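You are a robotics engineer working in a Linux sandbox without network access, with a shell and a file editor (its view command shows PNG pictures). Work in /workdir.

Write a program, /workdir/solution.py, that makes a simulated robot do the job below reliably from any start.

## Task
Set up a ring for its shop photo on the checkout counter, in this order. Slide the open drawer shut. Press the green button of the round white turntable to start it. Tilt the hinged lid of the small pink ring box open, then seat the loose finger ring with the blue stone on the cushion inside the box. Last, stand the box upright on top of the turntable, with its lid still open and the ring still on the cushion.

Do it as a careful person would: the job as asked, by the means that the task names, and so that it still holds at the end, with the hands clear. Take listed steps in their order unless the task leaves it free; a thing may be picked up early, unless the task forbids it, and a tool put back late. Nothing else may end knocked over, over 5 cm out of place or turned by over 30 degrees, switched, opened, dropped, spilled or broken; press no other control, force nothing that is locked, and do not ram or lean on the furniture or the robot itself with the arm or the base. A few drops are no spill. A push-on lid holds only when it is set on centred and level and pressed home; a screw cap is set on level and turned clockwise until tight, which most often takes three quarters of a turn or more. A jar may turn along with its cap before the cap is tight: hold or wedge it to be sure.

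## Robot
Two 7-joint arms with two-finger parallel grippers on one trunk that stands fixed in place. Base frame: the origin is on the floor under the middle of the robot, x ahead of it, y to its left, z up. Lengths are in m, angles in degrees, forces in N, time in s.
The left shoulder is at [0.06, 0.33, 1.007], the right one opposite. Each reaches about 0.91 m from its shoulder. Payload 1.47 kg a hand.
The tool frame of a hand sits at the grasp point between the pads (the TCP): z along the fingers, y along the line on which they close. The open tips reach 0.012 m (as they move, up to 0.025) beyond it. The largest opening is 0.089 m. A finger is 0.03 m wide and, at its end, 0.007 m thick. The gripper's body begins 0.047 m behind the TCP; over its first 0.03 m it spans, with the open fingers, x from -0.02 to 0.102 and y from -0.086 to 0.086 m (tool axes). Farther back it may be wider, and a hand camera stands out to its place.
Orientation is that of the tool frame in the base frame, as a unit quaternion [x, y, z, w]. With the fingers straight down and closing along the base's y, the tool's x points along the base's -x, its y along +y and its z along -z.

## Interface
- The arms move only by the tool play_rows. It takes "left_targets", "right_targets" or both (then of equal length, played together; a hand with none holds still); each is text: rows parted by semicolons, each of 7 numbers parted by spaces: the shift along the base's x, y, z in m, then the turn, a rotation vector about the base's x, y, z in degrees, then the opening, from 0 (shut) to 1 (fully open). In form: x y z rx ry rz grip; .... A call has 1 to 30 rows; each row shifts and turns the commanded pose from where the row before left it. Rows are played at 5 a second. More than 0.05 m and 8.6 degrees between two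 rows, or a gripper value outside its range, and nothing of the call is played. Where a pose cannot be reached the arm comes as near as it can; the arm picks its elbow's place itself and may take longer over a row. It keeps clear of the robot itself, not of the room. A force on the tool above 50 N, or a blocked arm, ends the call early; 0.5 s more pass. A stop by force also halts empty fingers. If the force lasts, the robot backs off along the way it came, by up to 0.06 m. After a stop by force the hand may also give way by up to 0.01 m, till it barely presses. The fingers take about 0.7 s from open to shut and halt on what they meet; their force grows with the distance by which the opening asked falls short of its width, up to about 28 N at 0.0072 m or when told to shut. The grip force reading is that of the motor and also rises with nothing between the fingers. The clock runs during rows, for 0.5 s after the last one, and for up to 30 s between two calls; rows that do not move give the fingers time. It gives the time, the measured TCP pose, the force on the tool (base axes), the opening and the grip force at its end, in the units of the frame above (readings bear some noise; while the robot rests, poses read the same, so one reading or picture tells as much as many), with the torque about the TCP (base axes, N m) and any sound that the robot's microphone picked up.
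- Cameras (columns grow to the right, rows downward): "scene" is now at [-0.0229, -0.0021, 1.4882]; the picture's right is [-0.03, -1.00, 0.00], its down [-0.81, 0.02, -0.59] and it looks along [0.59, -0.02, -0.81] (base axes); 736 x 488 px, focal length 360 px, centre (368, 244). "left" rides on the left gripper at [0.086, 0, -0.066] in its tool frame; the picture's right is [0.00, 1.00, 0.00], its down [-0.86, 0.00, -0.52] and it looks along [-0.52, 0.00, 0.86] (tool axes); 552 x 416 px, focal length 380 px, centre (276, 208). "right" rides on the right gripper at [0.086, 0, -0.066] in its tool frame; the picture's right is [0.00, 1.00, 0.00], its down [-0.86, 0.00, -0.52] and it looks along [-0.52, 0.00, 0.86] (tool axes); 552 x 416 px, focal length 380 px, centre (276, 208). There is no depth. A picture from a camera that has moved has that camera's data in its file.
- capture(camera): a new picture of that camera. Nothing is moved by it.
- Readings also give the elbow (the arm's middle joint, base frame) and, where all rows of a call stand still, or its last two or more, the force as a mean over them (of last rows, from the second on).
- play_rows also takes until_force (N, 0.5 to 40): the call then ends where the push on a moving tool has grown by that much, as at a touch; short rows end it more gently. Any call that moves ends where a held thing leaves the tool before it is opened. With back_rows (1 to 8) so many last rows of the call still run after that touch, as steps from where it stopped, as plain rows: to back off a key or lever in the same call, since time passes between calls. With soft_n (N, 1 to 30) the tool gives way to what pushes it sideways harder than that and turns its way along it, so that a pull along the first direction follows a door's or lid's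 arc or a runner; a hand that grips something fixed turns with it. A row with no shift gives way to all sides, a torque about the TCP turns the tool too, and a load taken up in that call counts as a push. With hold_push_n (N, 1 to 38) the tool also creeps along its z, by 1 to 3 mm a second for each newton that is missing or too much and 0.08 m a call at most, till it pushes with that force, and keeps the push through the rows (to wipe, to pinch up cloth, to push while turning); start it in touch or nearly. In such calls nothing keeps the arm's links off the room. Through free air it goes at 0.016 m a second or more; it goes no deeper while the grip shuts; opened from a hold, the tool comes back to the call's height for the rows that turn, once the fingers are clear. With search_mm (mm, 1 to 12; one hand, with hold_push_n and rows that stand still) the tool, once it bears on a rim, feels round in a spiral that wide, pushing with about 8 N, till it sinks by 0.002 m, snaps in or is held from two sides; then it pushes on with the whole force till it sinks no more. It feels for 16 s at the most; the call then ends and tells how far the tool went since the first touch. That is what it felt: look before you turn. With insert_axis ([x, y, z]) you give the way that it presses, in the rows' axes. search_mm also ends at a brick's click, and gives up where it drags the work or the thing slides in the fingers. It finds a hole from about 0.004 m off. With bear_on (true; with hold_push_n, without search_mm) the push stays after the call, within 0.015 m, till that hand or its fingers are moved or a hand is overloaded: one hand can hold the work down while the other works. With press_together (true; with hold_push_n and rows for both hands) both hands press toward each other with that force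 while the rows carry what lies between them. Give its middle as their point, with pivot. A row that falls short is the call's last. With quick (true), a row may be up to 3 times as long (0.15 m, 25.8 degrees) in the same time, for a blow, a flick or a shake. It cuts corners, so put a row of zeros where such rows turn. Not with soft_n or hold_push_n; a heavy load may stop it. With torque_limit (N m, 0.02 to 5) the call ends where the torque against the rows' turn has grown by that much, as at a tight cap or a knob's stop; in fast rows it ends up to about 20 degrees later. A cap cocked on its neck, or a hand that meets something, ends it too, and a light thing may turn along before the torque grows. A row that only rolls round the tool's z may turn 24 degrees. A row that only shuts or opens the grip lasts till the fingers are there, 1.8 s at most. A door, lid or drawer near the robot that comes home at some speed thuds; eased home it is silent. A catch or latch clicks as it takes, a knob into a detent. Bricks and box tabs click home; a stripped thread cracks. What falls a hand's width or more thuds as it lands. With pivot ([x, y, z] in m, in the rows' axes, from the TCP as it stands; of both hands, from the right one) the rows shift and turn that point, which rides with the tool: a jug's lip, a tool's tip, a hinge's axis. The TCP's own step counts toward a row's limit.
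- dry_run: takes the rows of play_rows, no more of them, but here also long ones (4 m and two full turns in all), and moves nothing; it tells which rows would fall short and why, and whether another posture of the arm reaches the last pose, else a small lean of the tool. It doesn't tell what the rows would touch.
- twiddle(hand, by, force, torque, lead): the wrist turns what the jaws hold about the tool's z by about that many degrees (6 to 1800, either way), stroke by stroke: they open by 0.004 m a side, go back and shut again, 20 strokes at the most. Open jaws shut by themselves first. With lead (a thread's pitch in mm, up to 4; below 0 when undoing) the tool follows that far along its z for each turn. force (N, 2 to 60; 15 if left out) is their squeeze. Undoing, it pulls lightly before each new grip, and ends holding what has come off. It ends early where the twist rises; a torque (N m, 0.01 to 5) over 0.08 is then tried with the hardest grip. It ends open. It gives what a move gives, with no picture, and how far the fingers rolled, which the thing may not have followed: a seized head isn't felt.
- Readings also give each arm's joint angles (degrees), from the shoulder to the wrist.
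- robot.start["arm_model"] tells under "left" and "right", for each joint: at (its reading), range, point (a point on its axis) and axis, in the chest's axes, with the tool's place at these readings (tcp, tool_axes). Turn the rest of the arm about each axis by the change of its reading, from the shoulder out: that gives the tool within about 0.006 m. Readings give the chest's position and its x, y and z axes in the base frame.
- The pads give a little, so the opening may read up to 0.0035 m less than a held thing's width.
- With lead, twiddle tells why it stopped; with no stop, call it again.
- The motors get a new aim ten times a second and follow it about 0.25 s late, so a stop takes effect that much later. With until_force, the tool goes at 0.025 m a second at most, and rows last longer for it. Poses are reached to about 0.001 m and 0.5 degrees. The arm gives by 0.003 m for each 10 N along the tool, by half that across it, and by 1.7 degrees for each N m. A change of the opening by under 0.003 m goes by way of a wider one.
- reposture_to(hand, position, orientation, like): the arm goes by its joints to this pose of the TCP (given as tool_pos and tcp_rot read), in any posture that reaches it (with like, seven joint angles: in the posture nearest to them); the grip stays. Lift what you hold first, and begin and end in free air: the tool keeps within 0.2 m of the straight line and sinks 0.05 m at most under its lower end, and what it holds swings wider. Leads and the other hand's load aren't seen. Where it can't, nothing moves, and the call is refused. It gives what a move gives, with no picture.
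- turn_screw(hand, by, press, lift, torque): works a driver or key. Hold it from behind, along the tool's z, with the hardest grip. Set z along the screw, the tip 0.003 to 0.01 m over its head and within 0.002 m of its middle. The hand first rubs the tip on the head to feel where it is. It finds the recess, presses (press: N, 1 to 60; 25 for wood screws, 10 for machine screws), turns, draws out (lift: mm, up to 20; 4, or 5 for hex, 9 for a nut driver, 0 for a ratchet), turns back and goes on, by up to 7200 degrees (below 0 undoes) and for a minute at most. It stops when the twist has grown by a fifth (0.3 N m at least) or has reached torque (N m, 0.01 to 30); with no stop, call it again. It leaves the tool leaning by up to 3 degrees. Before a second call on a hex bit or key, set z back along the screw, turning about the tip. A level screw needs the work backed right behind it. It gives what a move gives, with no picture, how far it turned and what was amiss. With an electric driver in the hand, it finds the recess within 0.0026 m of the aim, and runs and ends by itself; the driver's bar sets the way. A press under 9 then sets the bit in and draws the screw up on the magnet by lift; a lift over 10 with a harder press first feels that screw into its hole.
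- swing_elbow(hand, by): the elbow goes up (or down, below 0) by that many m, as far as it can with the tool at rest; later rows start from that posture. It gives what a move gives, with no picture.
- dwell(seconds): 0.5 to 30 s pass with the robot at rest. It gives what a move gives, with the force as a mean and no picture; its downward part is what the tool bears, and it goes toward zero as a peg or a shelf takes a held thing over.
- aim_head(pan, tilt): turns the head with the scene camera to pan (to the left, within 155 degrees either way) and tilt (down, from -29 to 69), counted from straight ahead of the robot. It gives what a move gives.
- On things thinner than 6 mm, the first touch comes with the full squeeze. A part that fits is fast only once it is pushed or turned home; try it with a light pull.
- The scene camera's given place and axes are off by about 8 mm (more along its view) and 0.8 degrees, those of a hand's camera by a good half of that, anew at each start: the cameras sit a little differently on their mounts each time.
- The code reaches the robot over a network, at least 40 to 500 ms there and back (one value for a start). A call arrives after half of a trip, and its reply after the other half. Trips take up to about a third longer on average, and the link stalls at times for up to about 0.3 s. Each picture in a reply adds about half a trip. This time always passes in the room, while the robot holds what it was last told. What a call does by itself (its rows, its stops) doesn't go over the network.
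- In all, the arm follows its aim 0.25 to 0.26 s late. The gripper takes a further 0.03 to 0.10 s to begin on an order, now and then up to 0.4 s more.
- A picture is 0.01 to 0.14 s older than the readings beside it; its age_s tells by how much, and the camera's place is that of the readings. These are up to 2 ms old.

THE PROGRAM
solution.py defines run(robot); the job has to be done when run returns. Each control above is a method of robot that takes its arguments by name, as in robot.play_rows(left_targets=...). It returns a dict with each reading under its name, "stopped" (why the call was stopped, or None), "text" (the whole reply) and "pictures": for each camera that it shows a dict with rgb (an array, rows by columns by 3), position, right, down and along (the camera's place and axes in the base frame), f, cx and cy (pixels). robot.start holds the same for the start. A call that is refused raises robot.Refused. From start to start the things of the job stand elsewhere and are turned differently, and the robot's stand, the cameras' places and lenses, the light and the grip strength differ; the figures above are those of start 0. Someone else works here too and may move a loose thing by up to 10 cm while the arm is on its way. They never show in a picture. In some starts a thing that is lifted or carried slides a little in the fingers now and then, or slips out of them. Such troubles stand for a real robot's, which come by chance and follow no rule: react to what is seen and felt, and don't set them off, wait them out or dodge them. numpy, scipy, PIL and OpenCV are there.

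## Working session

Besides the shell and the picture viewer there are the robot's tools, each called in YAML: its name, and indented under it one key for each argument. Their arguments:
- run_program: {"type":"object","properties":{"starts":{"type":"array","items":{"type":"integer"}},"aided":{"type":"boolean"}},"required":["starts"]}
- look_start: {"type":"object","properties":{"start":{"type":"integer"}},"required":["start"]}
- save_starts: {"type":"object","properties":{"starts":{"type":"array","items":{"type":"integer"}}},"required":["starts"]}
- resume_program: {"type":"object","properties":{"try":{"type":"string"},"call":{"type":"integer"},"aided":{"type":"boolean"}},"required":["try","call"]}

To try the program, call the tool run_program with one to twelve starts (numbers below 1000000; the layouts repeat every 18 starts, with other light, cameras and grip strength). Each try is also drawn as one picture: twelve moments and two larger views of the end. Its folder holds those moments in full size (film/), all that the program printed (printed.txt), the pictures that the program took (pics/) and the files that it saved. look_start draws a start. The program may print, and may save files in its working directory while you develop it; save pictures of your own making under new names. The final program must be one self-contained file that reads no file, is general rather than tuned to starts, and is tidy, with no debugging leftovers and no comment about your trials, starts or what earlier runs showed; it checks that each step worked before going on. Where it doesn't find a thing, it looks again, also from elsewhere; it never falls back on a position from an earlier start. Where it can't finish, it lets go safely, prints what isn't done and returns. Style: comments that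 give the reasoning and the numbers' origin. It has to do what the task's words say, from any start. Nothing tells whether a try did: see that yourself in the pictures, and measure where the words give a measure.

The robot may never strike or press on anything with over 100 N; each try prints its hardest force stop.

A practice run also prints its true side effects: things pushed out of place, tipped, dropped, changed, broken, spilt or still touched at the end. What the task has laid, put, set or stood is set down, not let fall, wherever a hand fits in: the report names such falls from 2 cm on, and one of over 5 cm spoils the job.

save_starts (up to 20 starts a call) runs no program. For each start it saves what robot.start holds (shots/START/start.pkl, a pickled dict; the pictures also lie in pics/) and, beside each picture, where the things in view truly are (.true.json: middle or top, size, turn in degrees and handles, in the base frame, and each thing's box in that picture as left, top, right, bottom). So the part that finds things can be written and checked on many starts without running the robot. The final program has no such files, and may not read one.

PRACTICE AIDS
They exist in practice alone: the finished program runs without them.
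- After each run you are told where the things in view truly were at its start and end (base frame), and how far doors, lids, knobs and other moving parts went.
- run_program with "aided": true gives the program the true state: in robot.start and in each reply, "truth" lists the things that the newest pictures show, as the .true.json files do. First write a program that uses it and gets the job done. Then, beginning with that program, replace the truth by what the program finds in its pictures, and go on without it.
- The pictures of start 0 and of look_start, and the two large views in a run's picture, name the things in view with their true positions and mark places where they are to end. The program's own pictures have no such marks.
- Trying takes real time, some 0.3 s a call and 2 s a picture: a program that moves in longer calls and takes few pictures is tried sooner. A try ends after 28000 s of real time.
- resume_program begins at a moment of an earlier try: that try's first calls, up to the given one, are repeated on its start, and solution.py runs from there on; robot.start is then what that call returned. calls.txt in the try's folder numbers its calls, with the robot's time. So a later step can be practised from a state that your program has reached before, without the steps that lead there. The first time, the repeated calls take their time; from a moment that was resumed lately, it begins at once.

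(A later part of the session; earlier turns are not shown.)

```bash
cd /workdir && cut -c1-190 runs/012_start127/log.txt | sed -n 14,230p
```

```text
   28.5 [0.3249, -0.0067, 0.8045] h180 t-35 err [-53.2, -0.2, -0.4] F [-2.7, 0.4, 1.5] w 0.0 [-44, -17, 102, 150, -57, 16, -65] stopped in row 15 (right hand): the force on the tool changed 
   30.1 [0.2748, -0.0084, 0.8046] h180 t-35 err [-0.1, -1.7, 0.1] F [-0.4, 0.1, 0.4] w 0.0 [-24, -12, 90, 153, -58, 24, -58]  
   32.5 [0.2764, -0.0076, 1.0296] h180 t0 err [1.5, -0.9, -0.4] F [-0.6, -0.7, 0.4] w 0.0 [32, -19, 21, 125, 7, 73, -130]  
   . find_open_drawer (V2,0.322) = None
<< shut_drawer  = None
>> map_counter ()
>> measure_turntable ()
   38.4 [0.6146, 0.0852, 1.0884] h37 t31 err [-0.6, -1.0, -0.7] F [0.2, 0.6, 0.6] w 0.0884 [33, 20, 5, 83, -3, 46, 2]  
   . find_mount_error (V3,[0.6146, 0.0852, 1.0884],arr,0.0884) = ([0.0019, -0.0031, 0.0096],0.6769)
   . find_turntable (V3,[0.647, 0.11, 0.91]) = [0.669, 0.101, 0.91]
   41.0 [0.636, 0.0776, 1.0888] h35 t31 err [-0.6, -0.5, -0.3] F [-1.3, -0.2, -0.5] w 0.0884 [32, 23, 5, 79, -2, 47, 1]  
   . find_turntable (V4,[0.669, 0.101, 0.91]) = [0.67, 0.101, 0.91]
<< measure_turntable  = V4
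   . fit_box (V1,arr,0.86) = (Box([0.3925, 0.7602, 0.86],f177.6,lid0.0),55.87)
   . fit_box (V1,arr,0.86) = (Box([0.3699, 0.1357, 0.86],f11.1,lid17.8),0.4607)
   . fit_box (V1,arr,0.86) = (Box([0.4339, -0.6811, 0.86],f129.5,lid0.0),23.72)
   44.9 [0.4292, 0.1669, 1.0593] h53 t31 err [-0.2, -2.2, 0.2] F [-0.4, 0.5, -0.2] w 0.0884 [40, 6, 14, 107, -2, 36, 2]  
   . fit_box (V5,arr,0.86) = (Box([0.3569, 0.1378, 0.86],f12.0,lid0.0),0.4404)
   . find_ring (V5,[0.4574, 0.2, 0.86],0.255,) = None
   49.1 [0.422, -0.0445, 1.0597] h38 t31 err [0.1, -0.9, 0.6] F [0.7, -0.3, -0.7] w 0.0884 [32, -25, 5, 138, 4, 36, -3]  
   . fit_box (V6,arr,0.86) = (Box([0.3575, 0.1376, 0.86],f12.7,lid0.0),0.557)
   . find_ring (V6,[0.4573, -0.0206, 0.86],0.255,) = ([0.6043, -0.0806, 0.86],5)
<< map_counter  = None
>> start_turntable ()
>> look_at_button ()
   53.1 [0.4832, 0.0728, 1.0143] h44 t31 err [-0.0, -0.2, 0.2] F [-0.3, 0.6, -0.1] w 0.0884 [34, 1, 10, 120, -1, 28, 1]  
   . find_ring (V7,[0.516, 0.0997, 0.86],0.2167,) = None
   . find_button (V7,[0.67, 0.101, 0.91]) = [0.5673, 0.1001, 0.88]
<< look_at_button  = None
   56.9 [0.5276, 0.0992, 0.98] h1 t25 err [1.1, -0.5, 0.0] F [0.7, -1.1, 0.6] w 0.0001 [44, 20, 5, 96, -26, 50, 62]  
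   58.7 [0.5268, 0.0988, 0.9359] h1 t25 err [0.3, -0.9, -0.7] F [0.4, 0.7, 0.3] w 0.0001 [44, 22, 4, 100, -28, 44, 65]  
   61.9 [0.5267, 0.0988, 0.897] h1 t25 err [0.2, -0.9, 0.4] F [-0.8, 0.5, -0.1] w 0.0001 [44, 25, 3, 102, -31, 40, 68]  
   64.6 [0.5429, 0.0994, 0.8963] h0 t25 err [-8.6, -0.6, -0.3] F [-1.6, 0.1, 0.3] w 0.0001 [43, 27, 3, 99, -30, 40, 66] stopped in row 11 (right hand): the force on the tool changed by as mu
   66.0 [0.5265, 0.099, 0.8977] h0 t25 err [0.0, -0.7, 1.1] F [0.6, 0.1, 0.2] w 0.0001 [44, 25, 3, 102, -31, 40, 68]  
   68.1 [0.5267, 0.0985, 0.9805] h0 t25 err [0.2, -1.2, 0.5] F [0.2, -0.5, -0.2] w 0.0001 [44, 19, 5, 96, -26, 50, 62]  
>> plate_turns ()
>> measure_turntable ()
   70.7 [0.6373, 0.0769, 1.0907] h35 t31 err [-0.3, -1.2, 1.6] F [0.0, 0.9, -0.8] w 0.0888 [25, 24, 14, 78, -8, 48, 4]  
   . find_turntable (V8,[0.67, 0.101, 0.91]) = [0.671, 0.101, 0.91]
<< measure_turntable  = V8
   . find_tick (V8,[0.671, 0.101, 0.91]) = 133
   . find_tick (V9,[0.671, 0.101, 0.91]) = 196
<< plate_turns  = True
<< start_turntable  = None
>> set_up_box ()
>> look_at_box ()
   75.3 [0.3352, 0.1021, 0.9956] h58 t31 err [-1.0, -2.0, 1.5] F [0.3, 0.2, 0.3] w 0.0888 [32, -12, 25, 136, 12, 24, -9]  
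   . fit_box (V10,arr,0.86) = (Box([0.3567, 0.1377, 0.86],f12.2,lid0.0),0.2643)
   . find_ring (V10,[0.3603, 0.137, 0.86],0.1997,) = None
<< look_at_box  = (Box([0.3567, 0.1377, 0.86],f12.2,lid0.0),None)
>> open_lid (,Box([0.3567, 0.1377, 0.86],f12.2,lid0.0))
>> move_box (,Box([0.3567, 0.1377, 0.86],f12.2,lid0.0))
>> free_spot (,[0.3567, 0.1377, 0.86],0.06,[0.6043, -0.0806, 0.86])
<< free_spot  = [0.4131, 0.121, 0.86]
   79.3 [0.3559, 0.1372, 0.9801] h12 t0 err [-0.8, -0.5, 0.1] F [-0.1, -0.5, -0.1] w 0.0716 [30, 18, 33, 95, -10, 70, 52]  
   81.1 [0.3574, 0.1371, 0.936] h12 t0 err [0.7, -0.6, 0.4] F [0.0, -0.2, -0.3] w 0.0716 [30, 20, 32, 100, -12, 64, 53]  
   84.1 [0.357, 0.1363, 0.9012] h12 t0 err [0.3, -1.4, 0.6] F [0.0, 0.8, -0.3] w 0.0716 [30, 22, 31, 103, -13, 59, 54]  
   85.7 [0.357, 0.1364, 0.9014] h12 t0 err [0.3, -1.3, 0.8] F [0.2, 0.1, 0.1] w 0.05 [30, 22, 31, 103, -13, 59, 54]  
   87.1 [0.3569, 0.1361, 0.9162] h12 t0 err [0.2, -1.6, 0.6] F [0.6, 0.3, -0.2] w 0.05 [30, 21, 31, 102, -12, 61, 53]  
   88.9 [0.4132, 0.1205, 0.917] h12 t0 err [0.1, -0.5, 1.4] F [-0.6, -0.1, -0.8] w 0.05 [28, 25, 29, 96, -13, 63, 48]  
   90.8 [0.4133, 0.1197, 0.9164] h35 t0 err [0.2, -1.3, 0.8] F [0.5, 0.4, -0.2] w 0.05 [25, 25, 32, 96, -15, 63, 26]  
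>> set_down (,0.9006,0.072)
   93.4 [0.4132, 0.1204, 0.9012] h35 t0 err [0.1, -0.6, 8.6] F [0.1, 0.7, -0.2] w 0.05 [25, 26, 32, 98, -15, 61, 27] stopped in row 10 (right hand): the force on the tool changed by as much 
   94.4 [0.4131, 0.1204, 0.9012] h35 t0 err [-0.1, 0.0, 0.0] F [-0.7, 0.8, 0.4] w 0.0719 [25, 26, 32, 98, -16, 61, 27]  
   96.3 [0.4126, 0.121, 0.9795] h35 t0 err [-0.6, 0.6, -0.5] F [0.0, 0.7, 0.7] w 0.0719 [25, 22, 33, 89, -13, 72, 25]  
<< set_down  = None
<< move_box  = True
>> look_at_box ()
   98.9 [0.3894, 0.0895, 0.9938] h52 t31 err [0.8, -0.2, -0.3] F [0.0, 0.5, -0.3] w 0.0888 [19, -8, 33, 132, 10, 24, -8]  
   . fit_box (V11,arr,0.86) = (Box([0.4137, 0.1202, 0.86],f35.2,lid0.0),0.1363)
   . find_ring (V11,[0.4182, 0.1215, 0.86],0.1997,) = None
<< look_at_box  = (Box([0.4137, 0.1202, 0.86],f35.2,lid0.0),None)
>> swing_lid (,Box([0.4137, 0.1202, 0.86],f35.2,lid0.0),58)
   102.9 [0.4139, 0.1201, 0.9792] h35 t-22 err [-0.2, -0.4, -0.8] F [0.4, 0.0, -0.1] w 0.0703 [36, 47, 30, 48, -13, 108, 24]  
   104.5 [0.4139, 0.1203, 0.9461] h35 t-22 err [-0.2, -0.2, -0.9] F [-0.5, 0.3, -0.3] w 0.0703 [34, 46, 30, 56, -13, 102, 24]  
   107.4 [0.4139, 0.1206, 0.9108] h35 t-22 err [-0.2, 0.1, -1.2] F [-0.9, 0.9, -0.3] w 0.0703 [33, 47, 30, 62, -13, 97, 24]  
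   108.5 [0.4139, 0.1206, 0.9109] h35 t-22 err [-0.2, 0.1, -1.1] F [0.0, 0.3, 0.3] w 0.056 [33, 47, 30, 62, -13, 97, 24]  
   109.9 [0.4139, 0.1207, 0.9109] h35 t-22 err [-0.2, 0.2, -1.1] F [0.0, -0.3, 0.9] w 0.05 [33, 47, 30, 62, -13, 97, 24]  
   112.5 [0.4139, 0.1207, 0.9108] h35 t-22 err [-0.2, 0.2, 1.8] F [0.1, 0.4, 5.7] w 0.05 [33, 47, 30, 62, -13, 96, 24]  
   114.4 [0.4099, 0.1183, 0.9154] h35 t-10 err [0.1, 0.8, 1.7] F [-1.0, 0.9, 3.6] w 0.05 [28, 34, 31, 83, -13, 78, 24]  
   . lid_gapes (V12) = True
   116.5 [0.4048, 0.1152, 0.9189] h35 t1 err [-0.1, 1.1, 2.3] F [0.1, 0.1, 4.6] w 0.05 [22, 23, 35, 100, -15, 61, 27]  
   118.5 [0.3994, 0.1113, 0.921] h35 t13 err [-0.2, 1.0, 2.7] F [-1.1, 0.8, 5.6] w 0.05 [20, 13, 35, 115, -17, 43, 30]  
   120.4 [0.3951, 0.1082, 0.9214] h35 t24 err [1.0, 1.8, 2.9] F [-0.4, 0.9, 4.6] w 0.05 [21, 7, 33, 126, -25, 26, 38]  
   122.4 [0.3896, 0.1042, 0.9202] h35 t36 err [0.9, 1.6, 3.0] F [0.0, 0.6, 4.6] w 0.05 [24, 4, 27, 133, -53, 13, 64]  
   123.8 [0.3895, 0.1043, 0.9203] h35 t36 err [-0.1, 0.1, 0.1] F [0.0, -0.3, 2.2] w 0.05 [24, 4, 27, 133, -52, 13, 63]  
   124.7 [0.3895, 0.1044, 0.9192] h35 t36 err [-0.1, 0.2, -1.0] F [0.2, -0.3, 0.2] w 0.0705 [24, 4, 27, 133, -52, 13, 64]  
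<< swing_lid  = None
<< open_lid  = None
>> look_at_box ()
   126.5 [0.3889, 0.1044, 0.9787] h35 t36 err [-0.7, 0.2, -1.3] F [0.3, 0.2, 0.5] w 0.0888 [25, -4, 28, 133, -28, 19, 43]  
   128.6 [0.3892, 0.0893, 0.9936] h52 t31 err [0.1, 0.3, -0.5] F [0.0, 0.2, 0.1] w 0.0888 [33, -7, 18, 132, 5, 23, -4]  
   . fit_box (V13,arr,0.86) = (Box([0.4188, 0.1245, 0.86],f35.0,lid58.3),0.1477)
   . find_ring (V13,[0.4178, 0.1217, 0.86],0.1997,) = None
   . find_ring (V13,[0.4188, 0.1245, 0.882],0.03) = None
<< look_at_box  = (Box([0.4188, 0.1245, 0.86],f35.0,lid58.3),None)
>> open_lid (,Box([0.4188, 0.1245, 0.86],f35.0,lid58.3))
>> swing_lid (,Box([0.4188, 0.1245, 0.86],f35.0,lid58.3),97)
   132.7 [0.4008, 0.1118, 0.979] h35 t-10 err [-0.4, -0.4, -1.0] F [-0.1, -0.2, -0.4] w 0.0701 [36, 27, 20, 79, -5, 85, 21]  
   134.2 [0.4007, 0.1109, 0.9554] h35 t-10 err [-0.5, -1.3, -1.0] F [0.2, -0.3, -0.8] w 0.0701 [36, 27, 20, 83, -6, 81, 21]  
   137.2 [0.4001, 0.1125, 0.9204] h35 t-10 err [-1.1, 0.3, -1.0] F [-0.6, 1.2, -0.3] w 0.0701 [36, 28, 19, 87, -6, 76, 21]  
   138.2 [0.4001, 0.1125, 0.9204] h35 t-10 err [-1.1, 0.3, -1.0] F [0.4, 0.4, 0.7] w 0.0558 [36, 28, 19, 87, -6, 76, 21]  
   139.6 [0.4001, 0.1125, 0.9206] h35 t-10 err [-1.1, 0.3, -0.8] F [-0.4, 0.0, 0.7] w 0.0499 [36, 28, 19, 87, -6, 76, 21]  
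   142.2 [0.4001, 0.1124, 0.9205] h35 t-10 err [-1.1, 0.2, 2.1] F [-1.9, -0.8, 4.0] w 0.0499 [36, 28, 19, 87, -6, 76, 21]  
   144.1 [0.3967, 0.1096, 0.9203] h35 t-0 err [-0.2, 0.5, 1.7] F [-1.4, 0.3, 4.6] w 0.0499 [35, 19, 20, 101, -7, 61, 22]  
   146.1 [0.3938, 0.1071, 0.9194] h35 t9 err [1.2, 1.0, 1.9] F [-1.2, -0.3, 5.3] w 0.0499 [35, 12, 19, 113, -10, 47, 25]  
   148.0 [0.3892, 0.1041, 0.9174] h35 t19 err [0.8, 0.9, 1.8] F [-0.6, -0.5, 3.8] w 0.0499 [36, 7, 18, 124, -16, 32, 31]  
   150.0 [0.3851, 0.1015, 0.914] h35 t29 err [0.4, 0.9, 1.7] F [-0.8, -0.2, 4.8] w 0.0499 [38, 4, 16, 132, -32, 19, 46]  
   151.4 [0.3846, 0.1011, 0.9141] h35 t29 err [-0.5, -0.4, 0.1] F [1.6, -0.3, 1.9] w 0.0499 [38, 4, 16, 132, -31, 19, 45]  
   152.5 [0.3846, 0.1009, 0.9128] h35 t29 err [-0.5, -0.6, -1.2] F [0.5, 0.3, -0.7] w 0.0699 [38, 4, 16, 132, -30, 19, 44]  
<< swing_lid  = None
<< open_lid  = None
>> look_at_box ()
   154.5 [0.3845, 0.1015, 0.9793] h35 t29 err [-0.6, 0.0, -0.7] F [-0.5, -0.4, 0.0] w 0.0886 [38, -3, 17, 128, -18, 28, 34]  
   156.7 [0.3945, 0.0921, 0.9926] h52 t31 err [0.3, -1.3, -1.5] F [-0.6, -0.2, -1.1] w 0.0886 [40, -6, 11, 132, 3, 23, -3]  
   . fit_box (V14,arr,0.86) = (Box([0.4244, 0.1286, 0.86],f34.9,lid93.7),0.1241)
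   . find_ring (V14,[0.4228, 0.1249, 0.86],0.1997,) = None
   . find_ring (V14,[0.4244, 0.1286, 0.882],0.03) = None
<< look_at_box  = (Box([0.4244, 0.1286, 0.86],f34.9,lid93.7),None)
>> seat_ring (,Box([0.4244, 0.1286, 0.86],f34.9,lid93.7),None)
>> look_at_ring ()
   161.0 [0.5691, -0.0983, 1.0598] h25 t31 err [0.9, -1.2, 0.7] F [0.2, -0.2, -0.7] w 0.0886 [25, -6, -1, 120, 0, 35, -1]  
   . find_ring (V15,[0.6084, -0.0827, 0.86],0.255,) = ([0.6064, -0.0817, 0.86],5)
<< look_at_ring  = ([0.6064, -0.0817, 0.86],5)
>> ring_grasp (,([0.6064, -0.0817, 0.86],5),Box([0.4244, 0.1286, 0.86],f34.9,lid93.7),0.038)
<< ring_grasp  = ([0.6064, -0.0817, 0.8841],90,0)
>> pick_ring (,([0.6064, -0.0817, 0.86],5),[0.6064, -0.0817, 0.8841],90,0,0.038)
   166.2 [0.6073, -0.0813, 0.9786] h90 t0 err [0.9, 0.4, -1.4] F [-0.4, -0.4, 0.1] w 0.0377 [24, 26, 0, 80, 0, 74, -66]  
   . find_ring (V16,[0.6064, -0.0817, 0.86],0.03) = ([0.6064, -0.0822, 0.86],5)
   168.7 [0.6074, -0.0833, 0.901] h90 t0 err [1.0, -1.1, -1.1] F [0.2, -0.6, -0.3] w 0.0377 [24, 29, 1, 89, 0, 62, -66]  
   171.5 [0.6063, -0.0824, 0.8847] h90 t-0 err [-0.1, -0.2, 6.6] F [-0.6, 0.1, 0.0] w 0.0377 [26, 29, -2, 91, 1, 60, -66] stopped in row 11 (right hand): the force on the tool changed by as 
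   172.8 [0.6059, -0.0825, 0.8862] h90 t-0 err [-0.4, -0.1, -0.5] F [0.2, -0.5, 0.5] w 0.0377 [26, 29, -2, 91, 1, 60, -66]  
   173.8 [0.606, -0.0825, 0.8864] h90 t-0 err [-0.3, -0.1, -0.3] F [-0.1, -1.2, 0.9] w 0.0262 [26, 29, -2, 91, 1, 60, -66]  
<< pick_ring  = [0.0003, 0.0, 0.0267]
   176.0 [0.6069, -0.0827, 0.9797] h90 t-0 err [0.6, -0.3, -0.3] F [-0.3, -0.8, -0.5] w 0.0262 [25, 26, -1, 81, 0, 74, -66]  
>> lay_ring_in_box (,[0.0003, 0.0, 0.0267])
   179.9 [0.4262, 0.1304, 0.98] h35 t0 err [1.2, 1.4, 0.0] F [-0.6, -0.6, -1.2] w 0.0262 [51, 23, 1, 85, 0, 72, 17]  
   . follow_box (V17,Box([0.4244, 0.1286, 0.86],f34.9,lid93.7)) = Box([0.4249, 0.1291, 0.86],f34.9,lid93.7)
   182.1 [0.4255, 0.1291, 0.9238] h35 t0 err [0.0, -0.4, -0.9] F [0.1, 0.0, -0.3] w 0.0262 [50, 24, 1, 92, -1, 64, 17]  
>> set_down (,0.9087,0.034)
   184.7 [0.4255, 0.1287, 0.9083] h35 t0 err [0.0, -0.8, 7.6] F [0.1, 0.5, 0.1] w 0.0262 [50, 25, 1, 93, -1, 62, 17] stopped in row 10 (right hand): the force on the tool changed by as much 
   185.7 [0.4254, 0.1286, 0.9082] h35 t0 err [-0.1, -0.1, -0.1] F [0.4, -0.7, -0.3] w 0.0335 [50, 25, 1, 93, -1, 62, 17]  
   187.6 [0.4265, 0.1288, 0.9804] h35 t0 err [1.0, 0.1, 0.4] F [0.2, -0.4, 0.0] w 0.0335 [50, 23, 2, 85, -1, 72, 17]  
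<< set_down  = None
<< lay_ring_in_box  = None
<< seat_ring  = None
>> look_at_box ()
   190.2 [0.4001, 0.0981, 0.9951] h52 t31 err [0.4, 0.6, 1.0] F [0.5, -0.7, 0.2] w 0.0884 [49, -4, 2, 130, 0, 24, 0]  
   . fit_box (V18,arr,0.86) = (Box([0.4242, 0.1284, 0.86],f35.0,lid93.8),0.1249)
   . find_ring (V18,[0.4296, 0.1296, 0.86],0.1997,) = None
   . find_ring (V18,[0.4242, 0.1284, 0.882],0.03) = ([0.4257, 0.1304, 0.882],305)
<< look_at_box  = (Box([0.4242, 0.1284, 0.86],f35.0,lid93.8),([0.4257, 0.1304, 0.882],305))
>> stand_box (,Box([0.4242, 0.1284, 0.86],f35.0,lid93.8))
   193.6 [0.3898, 0.1054, 0.9802] h35 t14 err [-0.5, 0.9, 0.2] F [-0.7, 1.1, 0.6] w 0.0724 [50, 5, 5, 113, -7, 49, 23]  
   195.0 [0.3901, 0.1055, 0.9691] h35 t14 err [-0.2, 1.0, 0.2] F [-0.7, 0.3, 0.0] w 0.0724 [50, 5, 5, 114, -7, 47, 23]  
   198.6 [0.3901, 0.1062, 0.9203] h35 t14 err [-0.2, 1.7, 1.4] F [0.4, 0.1, 0.8] w 0.0724 [49, 9, 5, 118, -8, 40, 25]  
   199.5 [0.3901, 0.1062, 0.9203] h35 t14 err [-0.2, 1.7, 1.4] F [0.5, -0.1, 0.4] w 0.0565 [49, 9, 5, 118, -8, 40, 25]  
   201.0 [0.3901, 0.1062, 0.9205] h35 t14 err [-0.2, 1.7, 1.6] F [0.1, -0.1, 0.3] w 0.0503 [49, 9, 5, 118, -8, 40, 25]  
   203.4 [0.3899, 0.1047, 0.9879] h35 t14 err [-0.4, 0.2, 1.0] F [0.6, -0.2, -0.9] w 0.0503 [49, 4, 6, 113, -7, 50, 23]  
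   207.9 [0.6373, 0.0777, 0.9882] h35 t14 err [0.2, 0.6, 1.3] F [-0.5, -0.2, 0.2] w 0.0503 [34, 38, 2, 64, -1, 64, 1]  
   210.7 [0.637, 0.0788, 0.9718] h35 t14 err [-0.1, 1.7, 12.9] F [0.1, 0.8, 0.9] w 0.0503 [34, 38, 2, 67, -1, 61, 1] stopped in row 11 (right hand): the force on the tool changed by as much 
   213.3 [0.6072, 0.0577, 1.0613] h35 t14 err [-0.4, -0.3, -0.5] F [0.5, 0.0, -0.4] w 0.089 [34, 29, 2, 67, -1, 70, 1]  
>> box_on_plate ()
   215.5 [0.6382, 0.0771, 1.0882] h35 t31 err [-0.3, -1.0, -0.9] F [-0.1, 0.1, -0.2] w 0.089 [34, 23, 2, 78, -2, 48, 1]  
   . fit_box (V19,arr,0.91) = (Box([0.6775, 0.0989, 0.91],f-128.1,lid88.6),0.2357)
   . find_ring (V19,[0.6775, 0.0989, 0.932],0.015) = ([0.679, 0.0964, 0.932],120)
   . fit_box (V20,arr,0.91) = (Box([0.6753, 0.1058, 0.91],f-55.4,lid88.7),0.2251)
   . find_ring (V20,[0.6753, 0.1058, 0.932],0.015) = ([0.6793, 0.1038, 0.932],255)
<< box_on_plate  = True
<< stand_box  = True
<< set_up_box  = None
   222.0 [0.2488, -0.4211, 1.1485] h90 t0 err [-1.2, -1.1, -1.5] F [-0.9, -0.7, -0.2] w 0.089 [19, -54, -19, 124, -16, 108, -88]  
```

View /workdir/runs/012_start127/film.png

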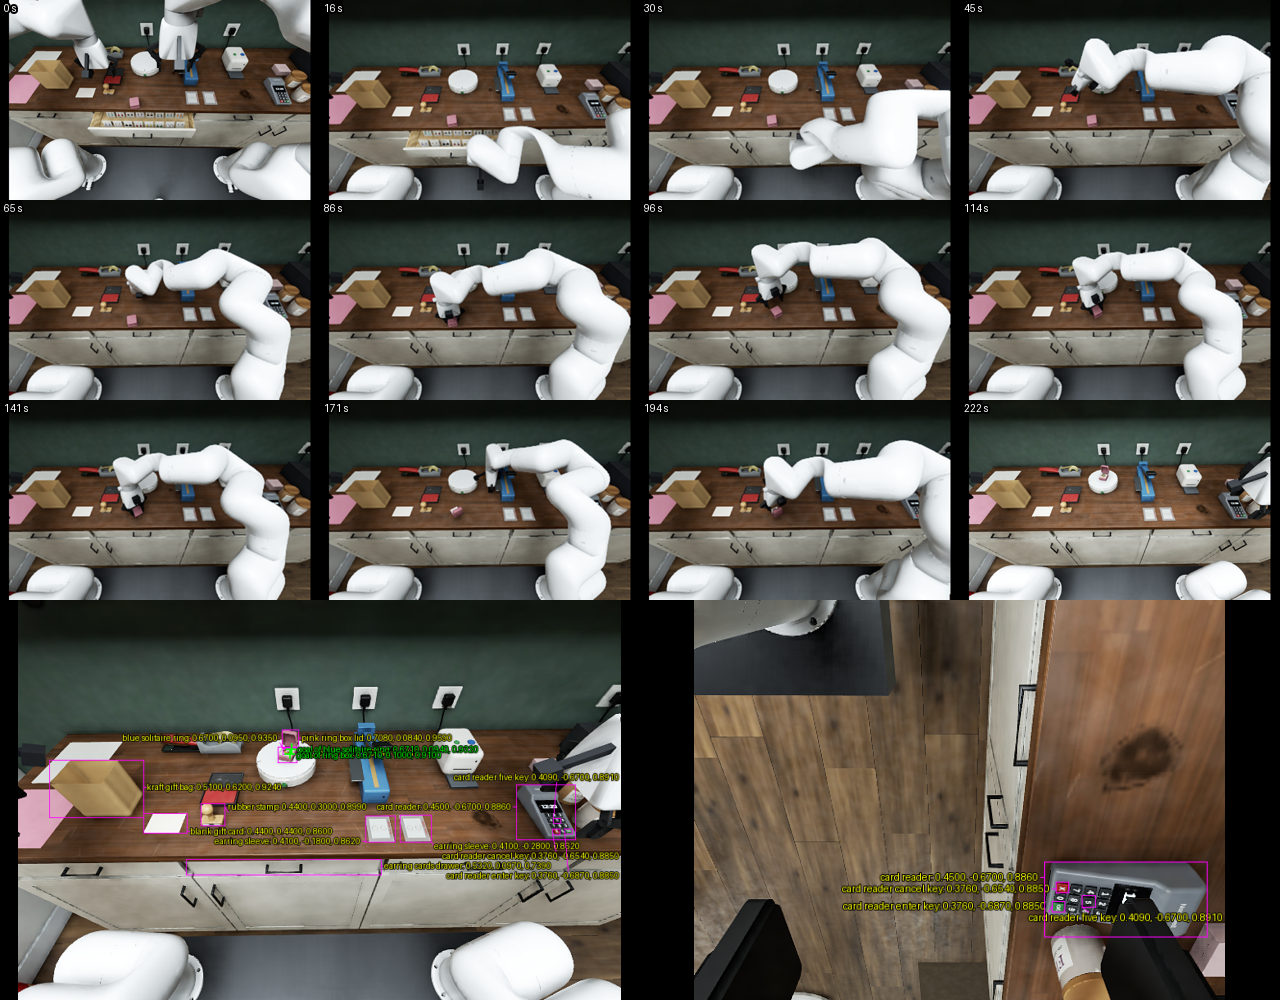

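run_program:
  starts: [144,146,150,152,155,160]

```text
start 144: the program ran to its end; ended at 199 s after 87 calls; force stops 0; side effects: ring box tipped; picture: runs/013_start144/film.png
truly, at the start (base frame, m): earring cards drawer middle [0.512, 0.047, 0.739], slid to 0.12 (shut 0.0, open 0.338); photo turntable button middle [0.667, 0.05, 0.88], slid to -0.0 (shut 0.0, open 0.002); pink ring box lid middle [0.483, 0.045, 0.895], turned to -0.0 degrees (shut 0.0, open 95.0); blue solitaire ring middle [0.67, -0.126, 0.863], turned -50.0 degrees; pink ring box cushion top [0.483, 0.045, 0.882], turned -147.0 degrees; ring box middle [0.483, 0.045, 0.871], turned -147.0 degrees; photo turntable top [0.77, 0.05, 0.91], turned -90.0 degrees; rubber stamp middle [0.54, 0.25, 0.899], turned -90.0 degrees; earring sleeve middle [0.51, -0.23, 0.862], turned -90.0 degrees; earring sleeve middle [0.51, -0.33, 0.862], turned -90.0 degrees; blank gift card middle [0.54, 0.39, 0.86], turned -90.0 degrees; stud earring card middle [0.4, 0.202, 0.742], turned -90.0 degrees; flower earring card middle [0.4, 0.14, 0.742], turned -90.0 degrees; stud earring card middle [0.4, -0.17, 0.742], turned -90.0 degrees; oval drop earring card middle [0.4, -0.108, 0.742], turned -90.0 degrees; two-bead earring card middle [0.4, 0.264, 0.742], turned -90.0 degrees
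truly, at the end (base frame, m): earring cards drawer middle [0.632, 0.047, 0.739], slid to -0.0 (shut 0.0, open 0.338); photo turntable button middle [0.668, 0.05, 0.88], slid to -0.0 (shut 0.0, open 0.002); pink ring box lid middle [0.483, 0.001, 0.886], turned to -0.0 degrees (shut 0.0, open 95.0); blue solitaire ring middle [0.67, -0.126, 0.863], turned -50.0 degrees; pink ring box cushion top [0.495, 0.007, 0.886], turned -63.0 degrees; ring box middle [0.504, 0.012, 0.886], turned -63.0 degrees; photo turntable top [0.771, 0.05, 0.91], turned 160.0 degrees; earring sleeve middle [0.51, -0.33, 0.862], turned -90.0 degrees; blank gift card middle [0.54, 0.39, 0.86], turned -90.0 degrees; earring sleeve middle [0.51, -0.23, 0.862], turned -90.0 degrees; kraft gift bag middle [0.61, 0.57, 0.924]; card reader cancel key middle [0.476, -0.704, 0.885], slid to -0.0 (shut 0.0, open 0.002)
truly, parts that move: earring cards drawer slides from 0 (shut) to 338 (open) mm: 120 at the start, -0 to 120 on the way, -0 at the end; photo turntable button slides from 0 (shut) to 2 (open) mm: -0 at the start, -0 to 0.6 on the way, -0 at the end; pink ring box lid turns from 0 (shut) to 95 (open) degrees: -0 at the start, -0 to 1.5 on the way, -0 at the end; bag sealer arm turns from 24 (shut) to -1 (open) degrees: 24 at the start, 24 to 24 on the way, 24 at the end; photo turntable plate turns from 0 (shut) to 360 (open) degrees: -0 at the start, -0 to 5253.6 on the way, 5253.6 at the end; card reader cancel key slides from 0 (shut) to 2 (open) mm: -0 at the start, -0 to -0 on the way, -0 at the end; card reader five key slides from 0 (shut) to 2 (open) mm: -0 at the start, -0 to -0 on the way, -0 at the end; seed beads drawer slides from 0 (shut) to 338 (open) mm: 0 at the start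, 0 to 0 on the way, 0 at the end
Stopped because the ring box isn't to be seen upright on the counter. Not done: open the lid; seat the ring; stand the box on the turntable.

start 146: the program ran to its end; ended at 353 s after 143 calls; force stops 0; side effects: ring box tipped; turntable was pushed out of place; picture: runs/013_start146/film.png
truly, at the start (base frame, m): earring cards drawer middle [0.412, 0.047, 0.739], slid to 0.12 (shut 0.0, open 0.338); photo turntable button middle [0.567, 0.05, 0.88], slid to -0.0 (shut 0.0, open 0.002); pink ring box lid middle [0.432, -0.016, 0.895], turned to -0.0 degrees (shut 0.0, open 95.0); blue solitaire ring middle [0.728, -0.097, 0.863], turned -29.0 degrees; pink ring box cushion top [0.432, -0.016, 0.882], turned 91.0 degrees; ring box middle [0.432, -0.016, 0.871], turned 91.0 degrees; photo turntable top [0.67, 0.05, 0.91], turned -90.0 degrees; earring sleeve middle [0.41, -0.23, 0.862], turned -90.0 degrees; rubber stamp middle [0.44, 0.25, 0.899], turned -90.0 degrees; bag sealer arm middle [0.625, -0.23, 0.996], turned to 24.0 degrees (shut 24.0, open -1.0); earring sleeve middle [0.41, -0.33, 0.862], turned -90.0 degrees; ink pad middle [0.57, 0.25, 0.868], turned -90.0 degrees; blank gift card middle [0.44, 0.39, 0.86], turned -90.0 degrees; bag sealer middle [0.65, -0.214, 0.907], turned -90.0 degrees; oval drop earring card middle [0.37, -0.17, 0.742], turned -90.0 degrees; three-bead earring card middle [0.37, -0.108, 0.742], turned -90.0 degrees
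truly, at the end (base frame, m): earring cards drawer middle [0.532, 0.047, 0.739], slid to -0.0 (shut 0.0, open 0.338); photo turntable button middle [0.622, 0.07, 0.88], slid to -0.0 (shut 0.0, open 0.002); pink ring box lid middle [0.66, 0.043, 0.923], turned to 88.0 degrees (shut 0.0, open 95.0); blue solitaire ring middle [0.422, -0.014, 0.863], turned -83.0 degrees; pink ring box cushion top [0.638, 0.028, 0.886], turned 124.0 degrees; ring box middle [0.629, 0.021, 0.886], turned 124.0 degrees; photo turntable top [0.725, 0.076, 0.91], turned 6.0 degrees; earring sleeve middle [0.41, -0.33, 0.862], turned -90.0 degrees; kraft gift bag middle [0.51, 0.57, 0.924]; blank gift card middle [0.44, 0.39, 0.86], turned -90.0 degrees; earring sleeve middle [0.41, -0.23, 0.862], turned -90.0 degrees; card reader cancel key middle [0.376, -0.704, 0.885], slid to -0.0 (shut 0.0, open 0.002); rubber stamp middle [0.44, 0.25, 0.899], turned -90.0 degrees; card reader five key middle [0.409, -0.72, 0.891], slid to -0.0 (shut 0.0, open 0.002); card reader enter key middle [0.376, -0.737, 0.885], slid to -0.0 (shut 0.0, open 0.002); bag sealer arm middle [0.625, -0.23, 0.996], turned to 24.0 degrees (shut 24.0, open -1.0)
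truly, parts that move: earring cards drawer slides from 0 (shut) to 338 (open) mm: 120 at the start, -0 to 120 on the way, -0 at the end; photo turntable button slides from 0 (shut) to 2 (open) mm: -0 at the start, -0 to 0.9 on the way, -0 at the end; pink ring box lid turns from 0 (shut) to 95 (open) degrees: -0 at the start, -0 to 95 on the way, 88 at the end; bag sealer arm turns from 24 (shut) to -1 (open) degrees: 24 at the start, 24 to 24 on the way, 24 at the end; card reader cancel key slides from 0 (shut) to 2 (open) mm: -0 at the start, -0 to -0 on the way, -0 at the end; card reader five key slides from 0 (shut) to 2 (open) mm: -0 at the start, -0 to -0 on the way, -0 at the end; photo turntable plate turns from 0 (shut) to 360 (open) degrees: -0 at the start, -0 to 12075 on the way, 12075 at the end; seed beads drawer slides from 0 (shut) to 338 (open) mm: 0 at the start, 0 to 0 on the way, 0 at the end
Stopped because the ring box isn't to be seen upright on the counter. Not done: stand the box on the turntable.

start 150: the program ran to its end; ended at 1213 s after 558 calls; force stops 0; side effects: none; picture: runs/013_start150/film.png
truly, at the start (base frame, m): earring cards drawer middle [0.412, 0.047, 0.739], slid to 0.12 (shut 0.0, open 0.338); photo turntable button middle [0.567, 0.05, 0.88], slid to -0.0 (shut 0.0, open 0.002); pink ring box lid middle [0.465, 0.009, 0.895], turned to -0.0 degrees (shut 0.0, open 95.0); blue solitaire ring middle [0.74, -0.099, 0.863], turned -120.0 degrees; pink ring box cushion top [0.465, 0.009, 0.882], turned -130.0 degrees; ring box middle [0.465, 0.009, 0.871], turned -130.0 degrees; photo turntable top [0.67, 0.05, 0.91], turned -90.0 degrees; rubber stamp middle [0.44, 0.25, 0.899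], turned -90.0 degrees; earring sleeve middle [0.41, -0.23, 0.862], turned -90.0 degrees; bag sealer arm middle [0.625, -0.23, 0.996], turned to 24.0 degrees (shut 24.0, open -1.0); earring sleeve middle [0.41, -0.33, 0.862], turned -90.0 degrees; ink pad middle [0.57, 0.25, 0.868], turned -90.0 degrees; blank gift card middle [0.44, 0.39, 0.86], turned -90.0 degrees; photo turntable plate middle [0.67, 0.05, 0.906], turned to -0.0 degrees (shut 0.0, open 360.0); bag sealer middle [0.65, -0.214, 0.907], turned -90.0 degrees; photo turntable middle [0.67, 0.05, 0.88], turned -90.0 degrees
truly, at the end (base frame, m): earring cards drawer middle [0.532, 0.047, 0.739], slid to -0.0 (shut 0.0, open 0.338); photo turntable button middle [0.569, 0.05, 0.88], slid to -0.0 (shut 0.0, open 0.002); pink ring box lid middle [0.402, -0.005, 0.908], turned to 94.9 degrees (shut 0.0, open 95.0); pink ring box cushion top [0.436, 0.016, 0.882], turned 122.0 degrees; ring box middle [0.436, 0.016, 0.871], turned 122.0 degrees; photo turntable top [0.672, 0.05, 0.91], turned -136.0 degrees; earring sleeve middle [0.41, -0.33, 0.862], turned -90.0 degrees; kraft gift bag middle [0.51, 0.57, 0.924]; blank gift card middle [0.44, 0.39, 0.86], turned -90.0 degrees; earring sleeve middle [0.41, -0.23, 0.862], turned -90.0 degrees; card reader cancel key middle [0.376, -0.704, 0.885], slid to -0.0 (shut 0.0, open 0.002); rubber stamp middle [0.44, 0.25, 0.899], turned -90.0 degrees; card reader five key middle [0.409, -0.72, 0.891], slid to -0.0 (shut 0.0, open 0.002); card reader enter key middle [0.376, -0.737, 0.885], slid to -0.0 (shut 0.0, open 0.002); bag sealer arm middle [0.625, -0.23, 0.996], turned to 24.0 degrees (shut 24.0, open -1.0)
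truly, parts that move: earring cards drawer slides from 0 (shut) to 338 (open) mm: 120 at the start, -0 to 120 on the way, -0 at the end; photo turntable button slides from 0 (shut) to 2 (open) mm: -0 at the start, -0 to 0.5 on the way, -0 at the end; pink ring box lid turns from 0 (shut) to 95 (open) degrees: -0 at the start, -0 to 95 on the way, 94.9 at the end; bag sealer arm turns from 24 (shut) to -1 (open) degrees: 24 at the start, 24 to 24 on the way, 24 at the end; photo turntable plate turns from 0 (shut) to 360 (open) degrees: -0 at the start, -0 to 51616.1 on the way, 51616.1 at the end; card reader cancel key slides from 0 (shut) to 2 (open) mm: -0 at the start, -0 to -0 on the way, -0 at the end; card reader five key slides from 0 (shut) to 2 (open) mm: -0 at the start, -0 to -0 on the way, -0 at the end; card reader enter key slides from 0 (shut) to 2 (open) mm: -0 at the start, -0 to -0 on the way, -0 at the end
Stopped because too many attempts. Not done: seat the ring; stand the box on the turntable.

start 152: the program ran to its end; ended at 200 s after 85 calls; force stops 0; side effects: ring box tipped; picture: runs/013_start152/film.png
truly, at the start (base frame, m): earring cards drawer middle [0.412, 0.047, 0.739], slid to 0.12 (shut 0.0, open 0.338); photo turntable button middle [0.567, 0.05, 0.88], slid to -0.0 (shut 0.0, open 0.002); pink ring box lid middle [0.356, 0.191, 0.895], turned to -0.0 degrees (shut 0.0, open 95.0); blue solitaire ring middle [0.381, -0.161, 0.863], turned 154.0 degrees; pink ring box cushion top [0.356, 0.191, 0.882], turned -117.0 degrees; ring box middle [0.356, 0.191, 0.871], turned -117.0 degrees; photo turntable top [0.67, 0.05, 0.91], turned -90.0 degrees; bag sealer arm middle [0.625, -0.23, 0.996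], turned to 24.0 degrees (shut 24.0, open -1.0); rubber stamp middle [0.44, 0.25, 0.899], turned -90.0 degrees; photo turntable plate middle [0.67, 0.05, 0.906], turned to -0.0 degrees (shut 0.0, open 360.0); blank gift card middle [0.44, 0.39, 0.86], turned -90.0 degrees; bag sealer middle [0.65, -0.214, 0.907], turned -90.0 degrees; earring sleeve middle [0.41, -0.23, 0.862], turned -90.0 degrees; photo turntable middle [0.67, 0.05, 0.88], turned -90.0 degrees; ink pad middle [0.57, 0.25, 0.868], turned -90.0 degrees; earring sleeve middle [0.41, -0.33, 0.862], turned -90.0 degrees
truly, at the end (base frame, m): earring cards drawer middle [0.532, 0.047, 0.739], slid to -0.0 (shut 0.0, open 0.338); photo turntable button middle [0.569, 0.051, 0.88], slid to -0.0 (shut 0.0, open 0.002); pink ring box lid middle [0.38, 0.108, 0.886], turned to 0.0 degrees (shut 0.0, open 95.0); blue solitaire ring middle [0.381, -0.161, 0.863], turned 154.0 degrees; pink ring box cushion top [0.391, 0.115, 0.886], turned -58.0 degrees; ring box middle [0.401, 0.12, 0.886], turned -58.0 degrees; photo turntable top [0.672, 0.05, 0.91], turned 161.0 degrees; earring sleeve middle [0.41, -0.33, 0.862], turned -90.0 degrees; kraft gift bag middle [0.51, 0.57, 0.924]; blank gift card middle [0.44, 0.39, 0.86], turned -90.0 degrees; earring sleeve middle [0.41, -0.23, 0.862], turned -90.0 degrees; card reader cancel key middle [0.376, -0.704, 0.885], slid to -0.0 (shut 0.0, open 0.002); rubber stamp middle [0.44, 0.25, 0.899], turned -90.0 degrees; card reader five key middle [0.409, -0.72, 0.891], slid to -0.0 (shut 0.0, open 0.002); card reader enter key middle [0.376, -0.737, 0.885], slid to -0.0 (shut 0.0, open 0.002); bag sealer arm middle [0.625, -0.23, 0.996], turned to 24.0 degrees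 (shut 24.0, open -1.0)
truly, parts that move: earring cards drawer slides from 0 (shut) to 338 (open) mm: 120 at the start, -0 to 120 on the way, -0 at the end; photo turntable button slides from 0 (shut) to 2 (open) mm: -0 at the start, -0 to 0.8 on the way, -0 at the end; pink ring box lid turns from 0 (shut) to 95 (open) degrees: -0 at the start, -0 to 2 on the way, 0 at the end; bag sealer arm turns from 24 (shut) to -1 (open) degrees: 24 at the start, 24 to 24 on the way, 24 at the end; photo turntable plate turns from 0 (shut) to 360 (open) degrees: -0 at the start, -0 to 5325.2 on the way, 5325.2 at the end; card reader cancel key slides from 0 (shut) to 2 (open) mm: -0 at the start, -0 to -0 on the way, -0 at the end; card reader five key slides from 0 (shut) to 2 (open) mm: -0 at the start, -0 to -0 on the way, -0 at the end; stapler arm turns from 0 (shut) to 9 (open) degrees: -0 at the start, -0 to -0 on the way, -0 at the end
Stopped because the ring box isn't to be seen upright on the counter. Not done: open the lid; seat the ring; stand the box on the turntable.

start 155: the program ran to its end; ended at 205 s after 87 calls; force stops 0; side effects: ring box tipped; picture: runs/013_start155/film.png
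truly, at the start (base frame, m): earring cards drawer middle [0.562, 0.047, 0.739], slid to 0.12 (shut 0.0, open 0.338); photo turntable button middle [0.717, 0.05, 0.88], slid to -0.0 (shut 0.0, open 0.002); pink ring box lid middle [0.565, -0.131, 0.895], turned to -0.0 degrees (shut 0.0, open 95.0); blue solitaire ring middle [0.638, -0.103, 0.863], turned 82.0 degrees; pink ring box cushion top [0.565, -0.131, 0.882], turned -70.0 degrees; ring box middle [0.565, -0.131, 0.871], turned -70.0 degrees; photo turntable top [0.82, 0.05, 0.91], turned -90.0 degrees; earring sleeve middle [0.56, -0.23, 0.862], turned -90.0 degrees; earring sleeve middle [0.56, -0.33, 0.862], turned -90.0 degrees; rubber stamp middle [0.59, 0.25, 0.899], turned -90.0 degrees; stud earring card middle [0.45, -0.17, 0.742], turned -90.0 degrees; oval drop earring card middle [0.45, -0.108, 0.742], turned -90.0 degrees; triangle earring card middle [0.45, -0.046, 0.742], turned -90.0 degrees; oval drop earring card middle [0.52, -0.17, 0.742], turned -90.0 degrees; flower earring card middle [0.45, 0.14, 0.742], turned -90.0 degrees; three-bead earring card middle [0.52, -0.108, 0.742], turned -90.0 degrees
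truly, at the end (base frame, m): earring cards drawer middle [0.682, 0.047, 0.739], slid to -0.0 (shut 0.0, open 0.338); photo turntable button middle [0.719, 0.051, 0.88], slid to -0.0 (shut 0.0, open 0.002); pink ring box lid middle [0.531, -0.039, 0.886], turned to -0.0 degrees (shut 0.0, open 95.0); blue solitaire ring middle [0.638, -0.103, 0.863], turned 82.0 degrees; pink ring box cushion top [0.542, -0.033, 0.886], turned -63.0 degrees; ring box middle [0.552, -0.028, 0.886], turned -63.0 degrees; photo turntable top [0.821, 0.05, 0.91], turned 23.0 degrees; earring sleeve middle [0.56, -0.33, 0.862], turned -90.0 degrees
truly, parts that move: earring cards drawer slides from 0 (shut) to 338 (open) mm: 120 at the start, -0 to 120 on the way, -0 at the end; photo turntable button slides from 0 (shut) to 2 (open) mm: -0 at the start, -0 to 0.6 on the way, -0 at the end; pink ring box lid turns from 0 (shut) to 95 (open) degrees: -0 at the start, -0 to 0.1 on the way, -0 at the end; photo turntable plate turns from 0 (shut) to 360 (open) degrees: -0 at the start, -0 to 5695.4 on the way, 5695.4 at the end; bag sealer arm turns from 24 (shut) to -1 (open) degrees: 24 at the start, 24 to 24 on the way, 24 at the end; seed beads drawer slides from 0 (shut) to 338 (open) mm: 0 at the start, 0 to 0 on the way, 0 at the end; tag printer power slides from 0 (shut) to 2 (open) mm: -0 at the start, -0 to -0 on the way, -0 at the end; tag printer print slides from 0 (shut) to 2 (open) mm: -0 at the start, -0 to -0 on the way, -0 at the end
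Stopped because the ring box isn't to be seen upright on the counter. Not done: open the lid; seat the ring; stand the box on the turntable.

start 160: the program ran to its end; ended at 240 s after 109 calls; force stops 0; side effects: ring box tipped; picture: runs/013_start160/film.png
truly, at the start (base frame, m): earring cards drawer middle [0.462, 0.047, 0.739], slid to 0.12 (shut 0.0, open 0.338); photo turntable button middle [0.617, 0.05, 0.88], slid to -0.0 (shut 0.0, open 0.002); pink ring box lid middle [0.575, 0.098, 0.895], turned to -0.0 degrees (shut 0.0, open 95.0); blue solitaire ring middle [0.492, 0.041, 0.863], turned -146.0 degrees; pink ring box cushion top [0.575, 0.098, 0.882], turned 12.0 degrees; ring box middle [0.575, 0.098, 0.871], turned 12.0 degrees; photo turntable top [0.72, 0.05, 0.91], turned -90.0 degrees; rubber stamp middle [0.49, 0.25, 0.899], turned -90.0 degrees; earring sleeve middle [0.46, -0.23, 0.862], turned -90.0 degrees; bag sealer arm middle [0.675, -0.23, 0.996], turned to 24.0 degrees (shut 24.0, open -1.0); blank gift card middle [0.49, 0.39, 0.86], turned -90.0 degrees; earring sleeve middle [0.46, -0.33, 0.862], turned -90.0 degrees; four-bead earring card middle [0.42, -0.046, 0.742], turned -90.0 degrees; triangle earring card middle [0.35, -0.046, 0.742], turned -90.0 degrees; three-bead earring card middle [0.42, -0.108, 0.742], turned -90.0 degrees; oval drop earring card middle [0.35, -0.108, 0.742], turned -90.0 degrees
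truly, at the end (base frame, m): earring cards drawer middle [0.582, 0.047, 0.739], slid to -0.0 (shut 0.0, open 0.338); photo turntable button middle [0.618, 0.05, 0.88], slid to -0.0 (shut 0.0, open 0.002); pink ring box lid middle [0.447, -0.09, 0.886], turned to -0.0 degrees (shut 0.0, open 95.0); blue solitaire ring middle [0.492, 0.041, 0.863], turned -146.0 degrees; pink ring box cushion top [0.458, -0.083, 0.886], turned -60.0 degrees; ring box middle [0.468, -0.078, 0.886], turned -60.0 degrees; photo turntable top [0.721, 0.05, 0.91], turned -32.0 degrees; earring sleeve middle [0.46, -0.33, 0.862], turned -90.0 degrees; kraft gift bag middle [0.56, 0.57, 0.924]; blank gift card middle [0.49, 0.39, 0.86], turned -90.0 degrees; earring sleeve middle [0.46, -0.23, 0.862], turned -90.0 degrees; card reader cancel key middle [0.426, -0.704, 0.885], slid to -0.0 (shut 0.0, open 0.002); rubber stamp middle [0.49, 0.25, 0.899], turned -90.0 degrees; card reader five key middle [0.459, -0.72, 0.891], slid to -0.0 (shut 0.0, open 0.002)
truly, parts that move: earring cards drawer slides from 0 (shut) to 338 (open) mm: 120 at the start, -0 to 120 on the way, -0 at the end; photo turntable button slides from 0 (shut) to 2 (open) mm: -0 at the start, -0 to 0.8 on the way, -0 at the end; pink ring box lid turns from 0 (shut) to 95 (open) degrees: -0 at the start, -0 to 0.1 on the way, -0 at the end; bag sealer arm turns from 24 (shut) to -1 (open) degrees: 24 at the start, 24 to 24 on the way, 24 at the end; card reader cancel key slides from 0 (shut) to 2 (open) mm: -0 at the start, -0 to -0 on the way, -0 at the end; card reader five key slides from 0 (shut) to 2 (open) mm: -0 at the start, -0 to -0 on the way, -0 at the end; card reader enter key slides from 0 (shut)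 to 2 (open) mm: -0 at the start, -0 to -0 on the way, -0 at the end; photo turntable plate turns from 0 (shut) to 360 (open) degrees: -0 at the start, -0 to 6251.6 on the way, 6251.6 at the end
Stopped because the ring box isn't to be seen upright on the counter. Not done: open the lid; seat the ring; stand the box on the turntable.
```

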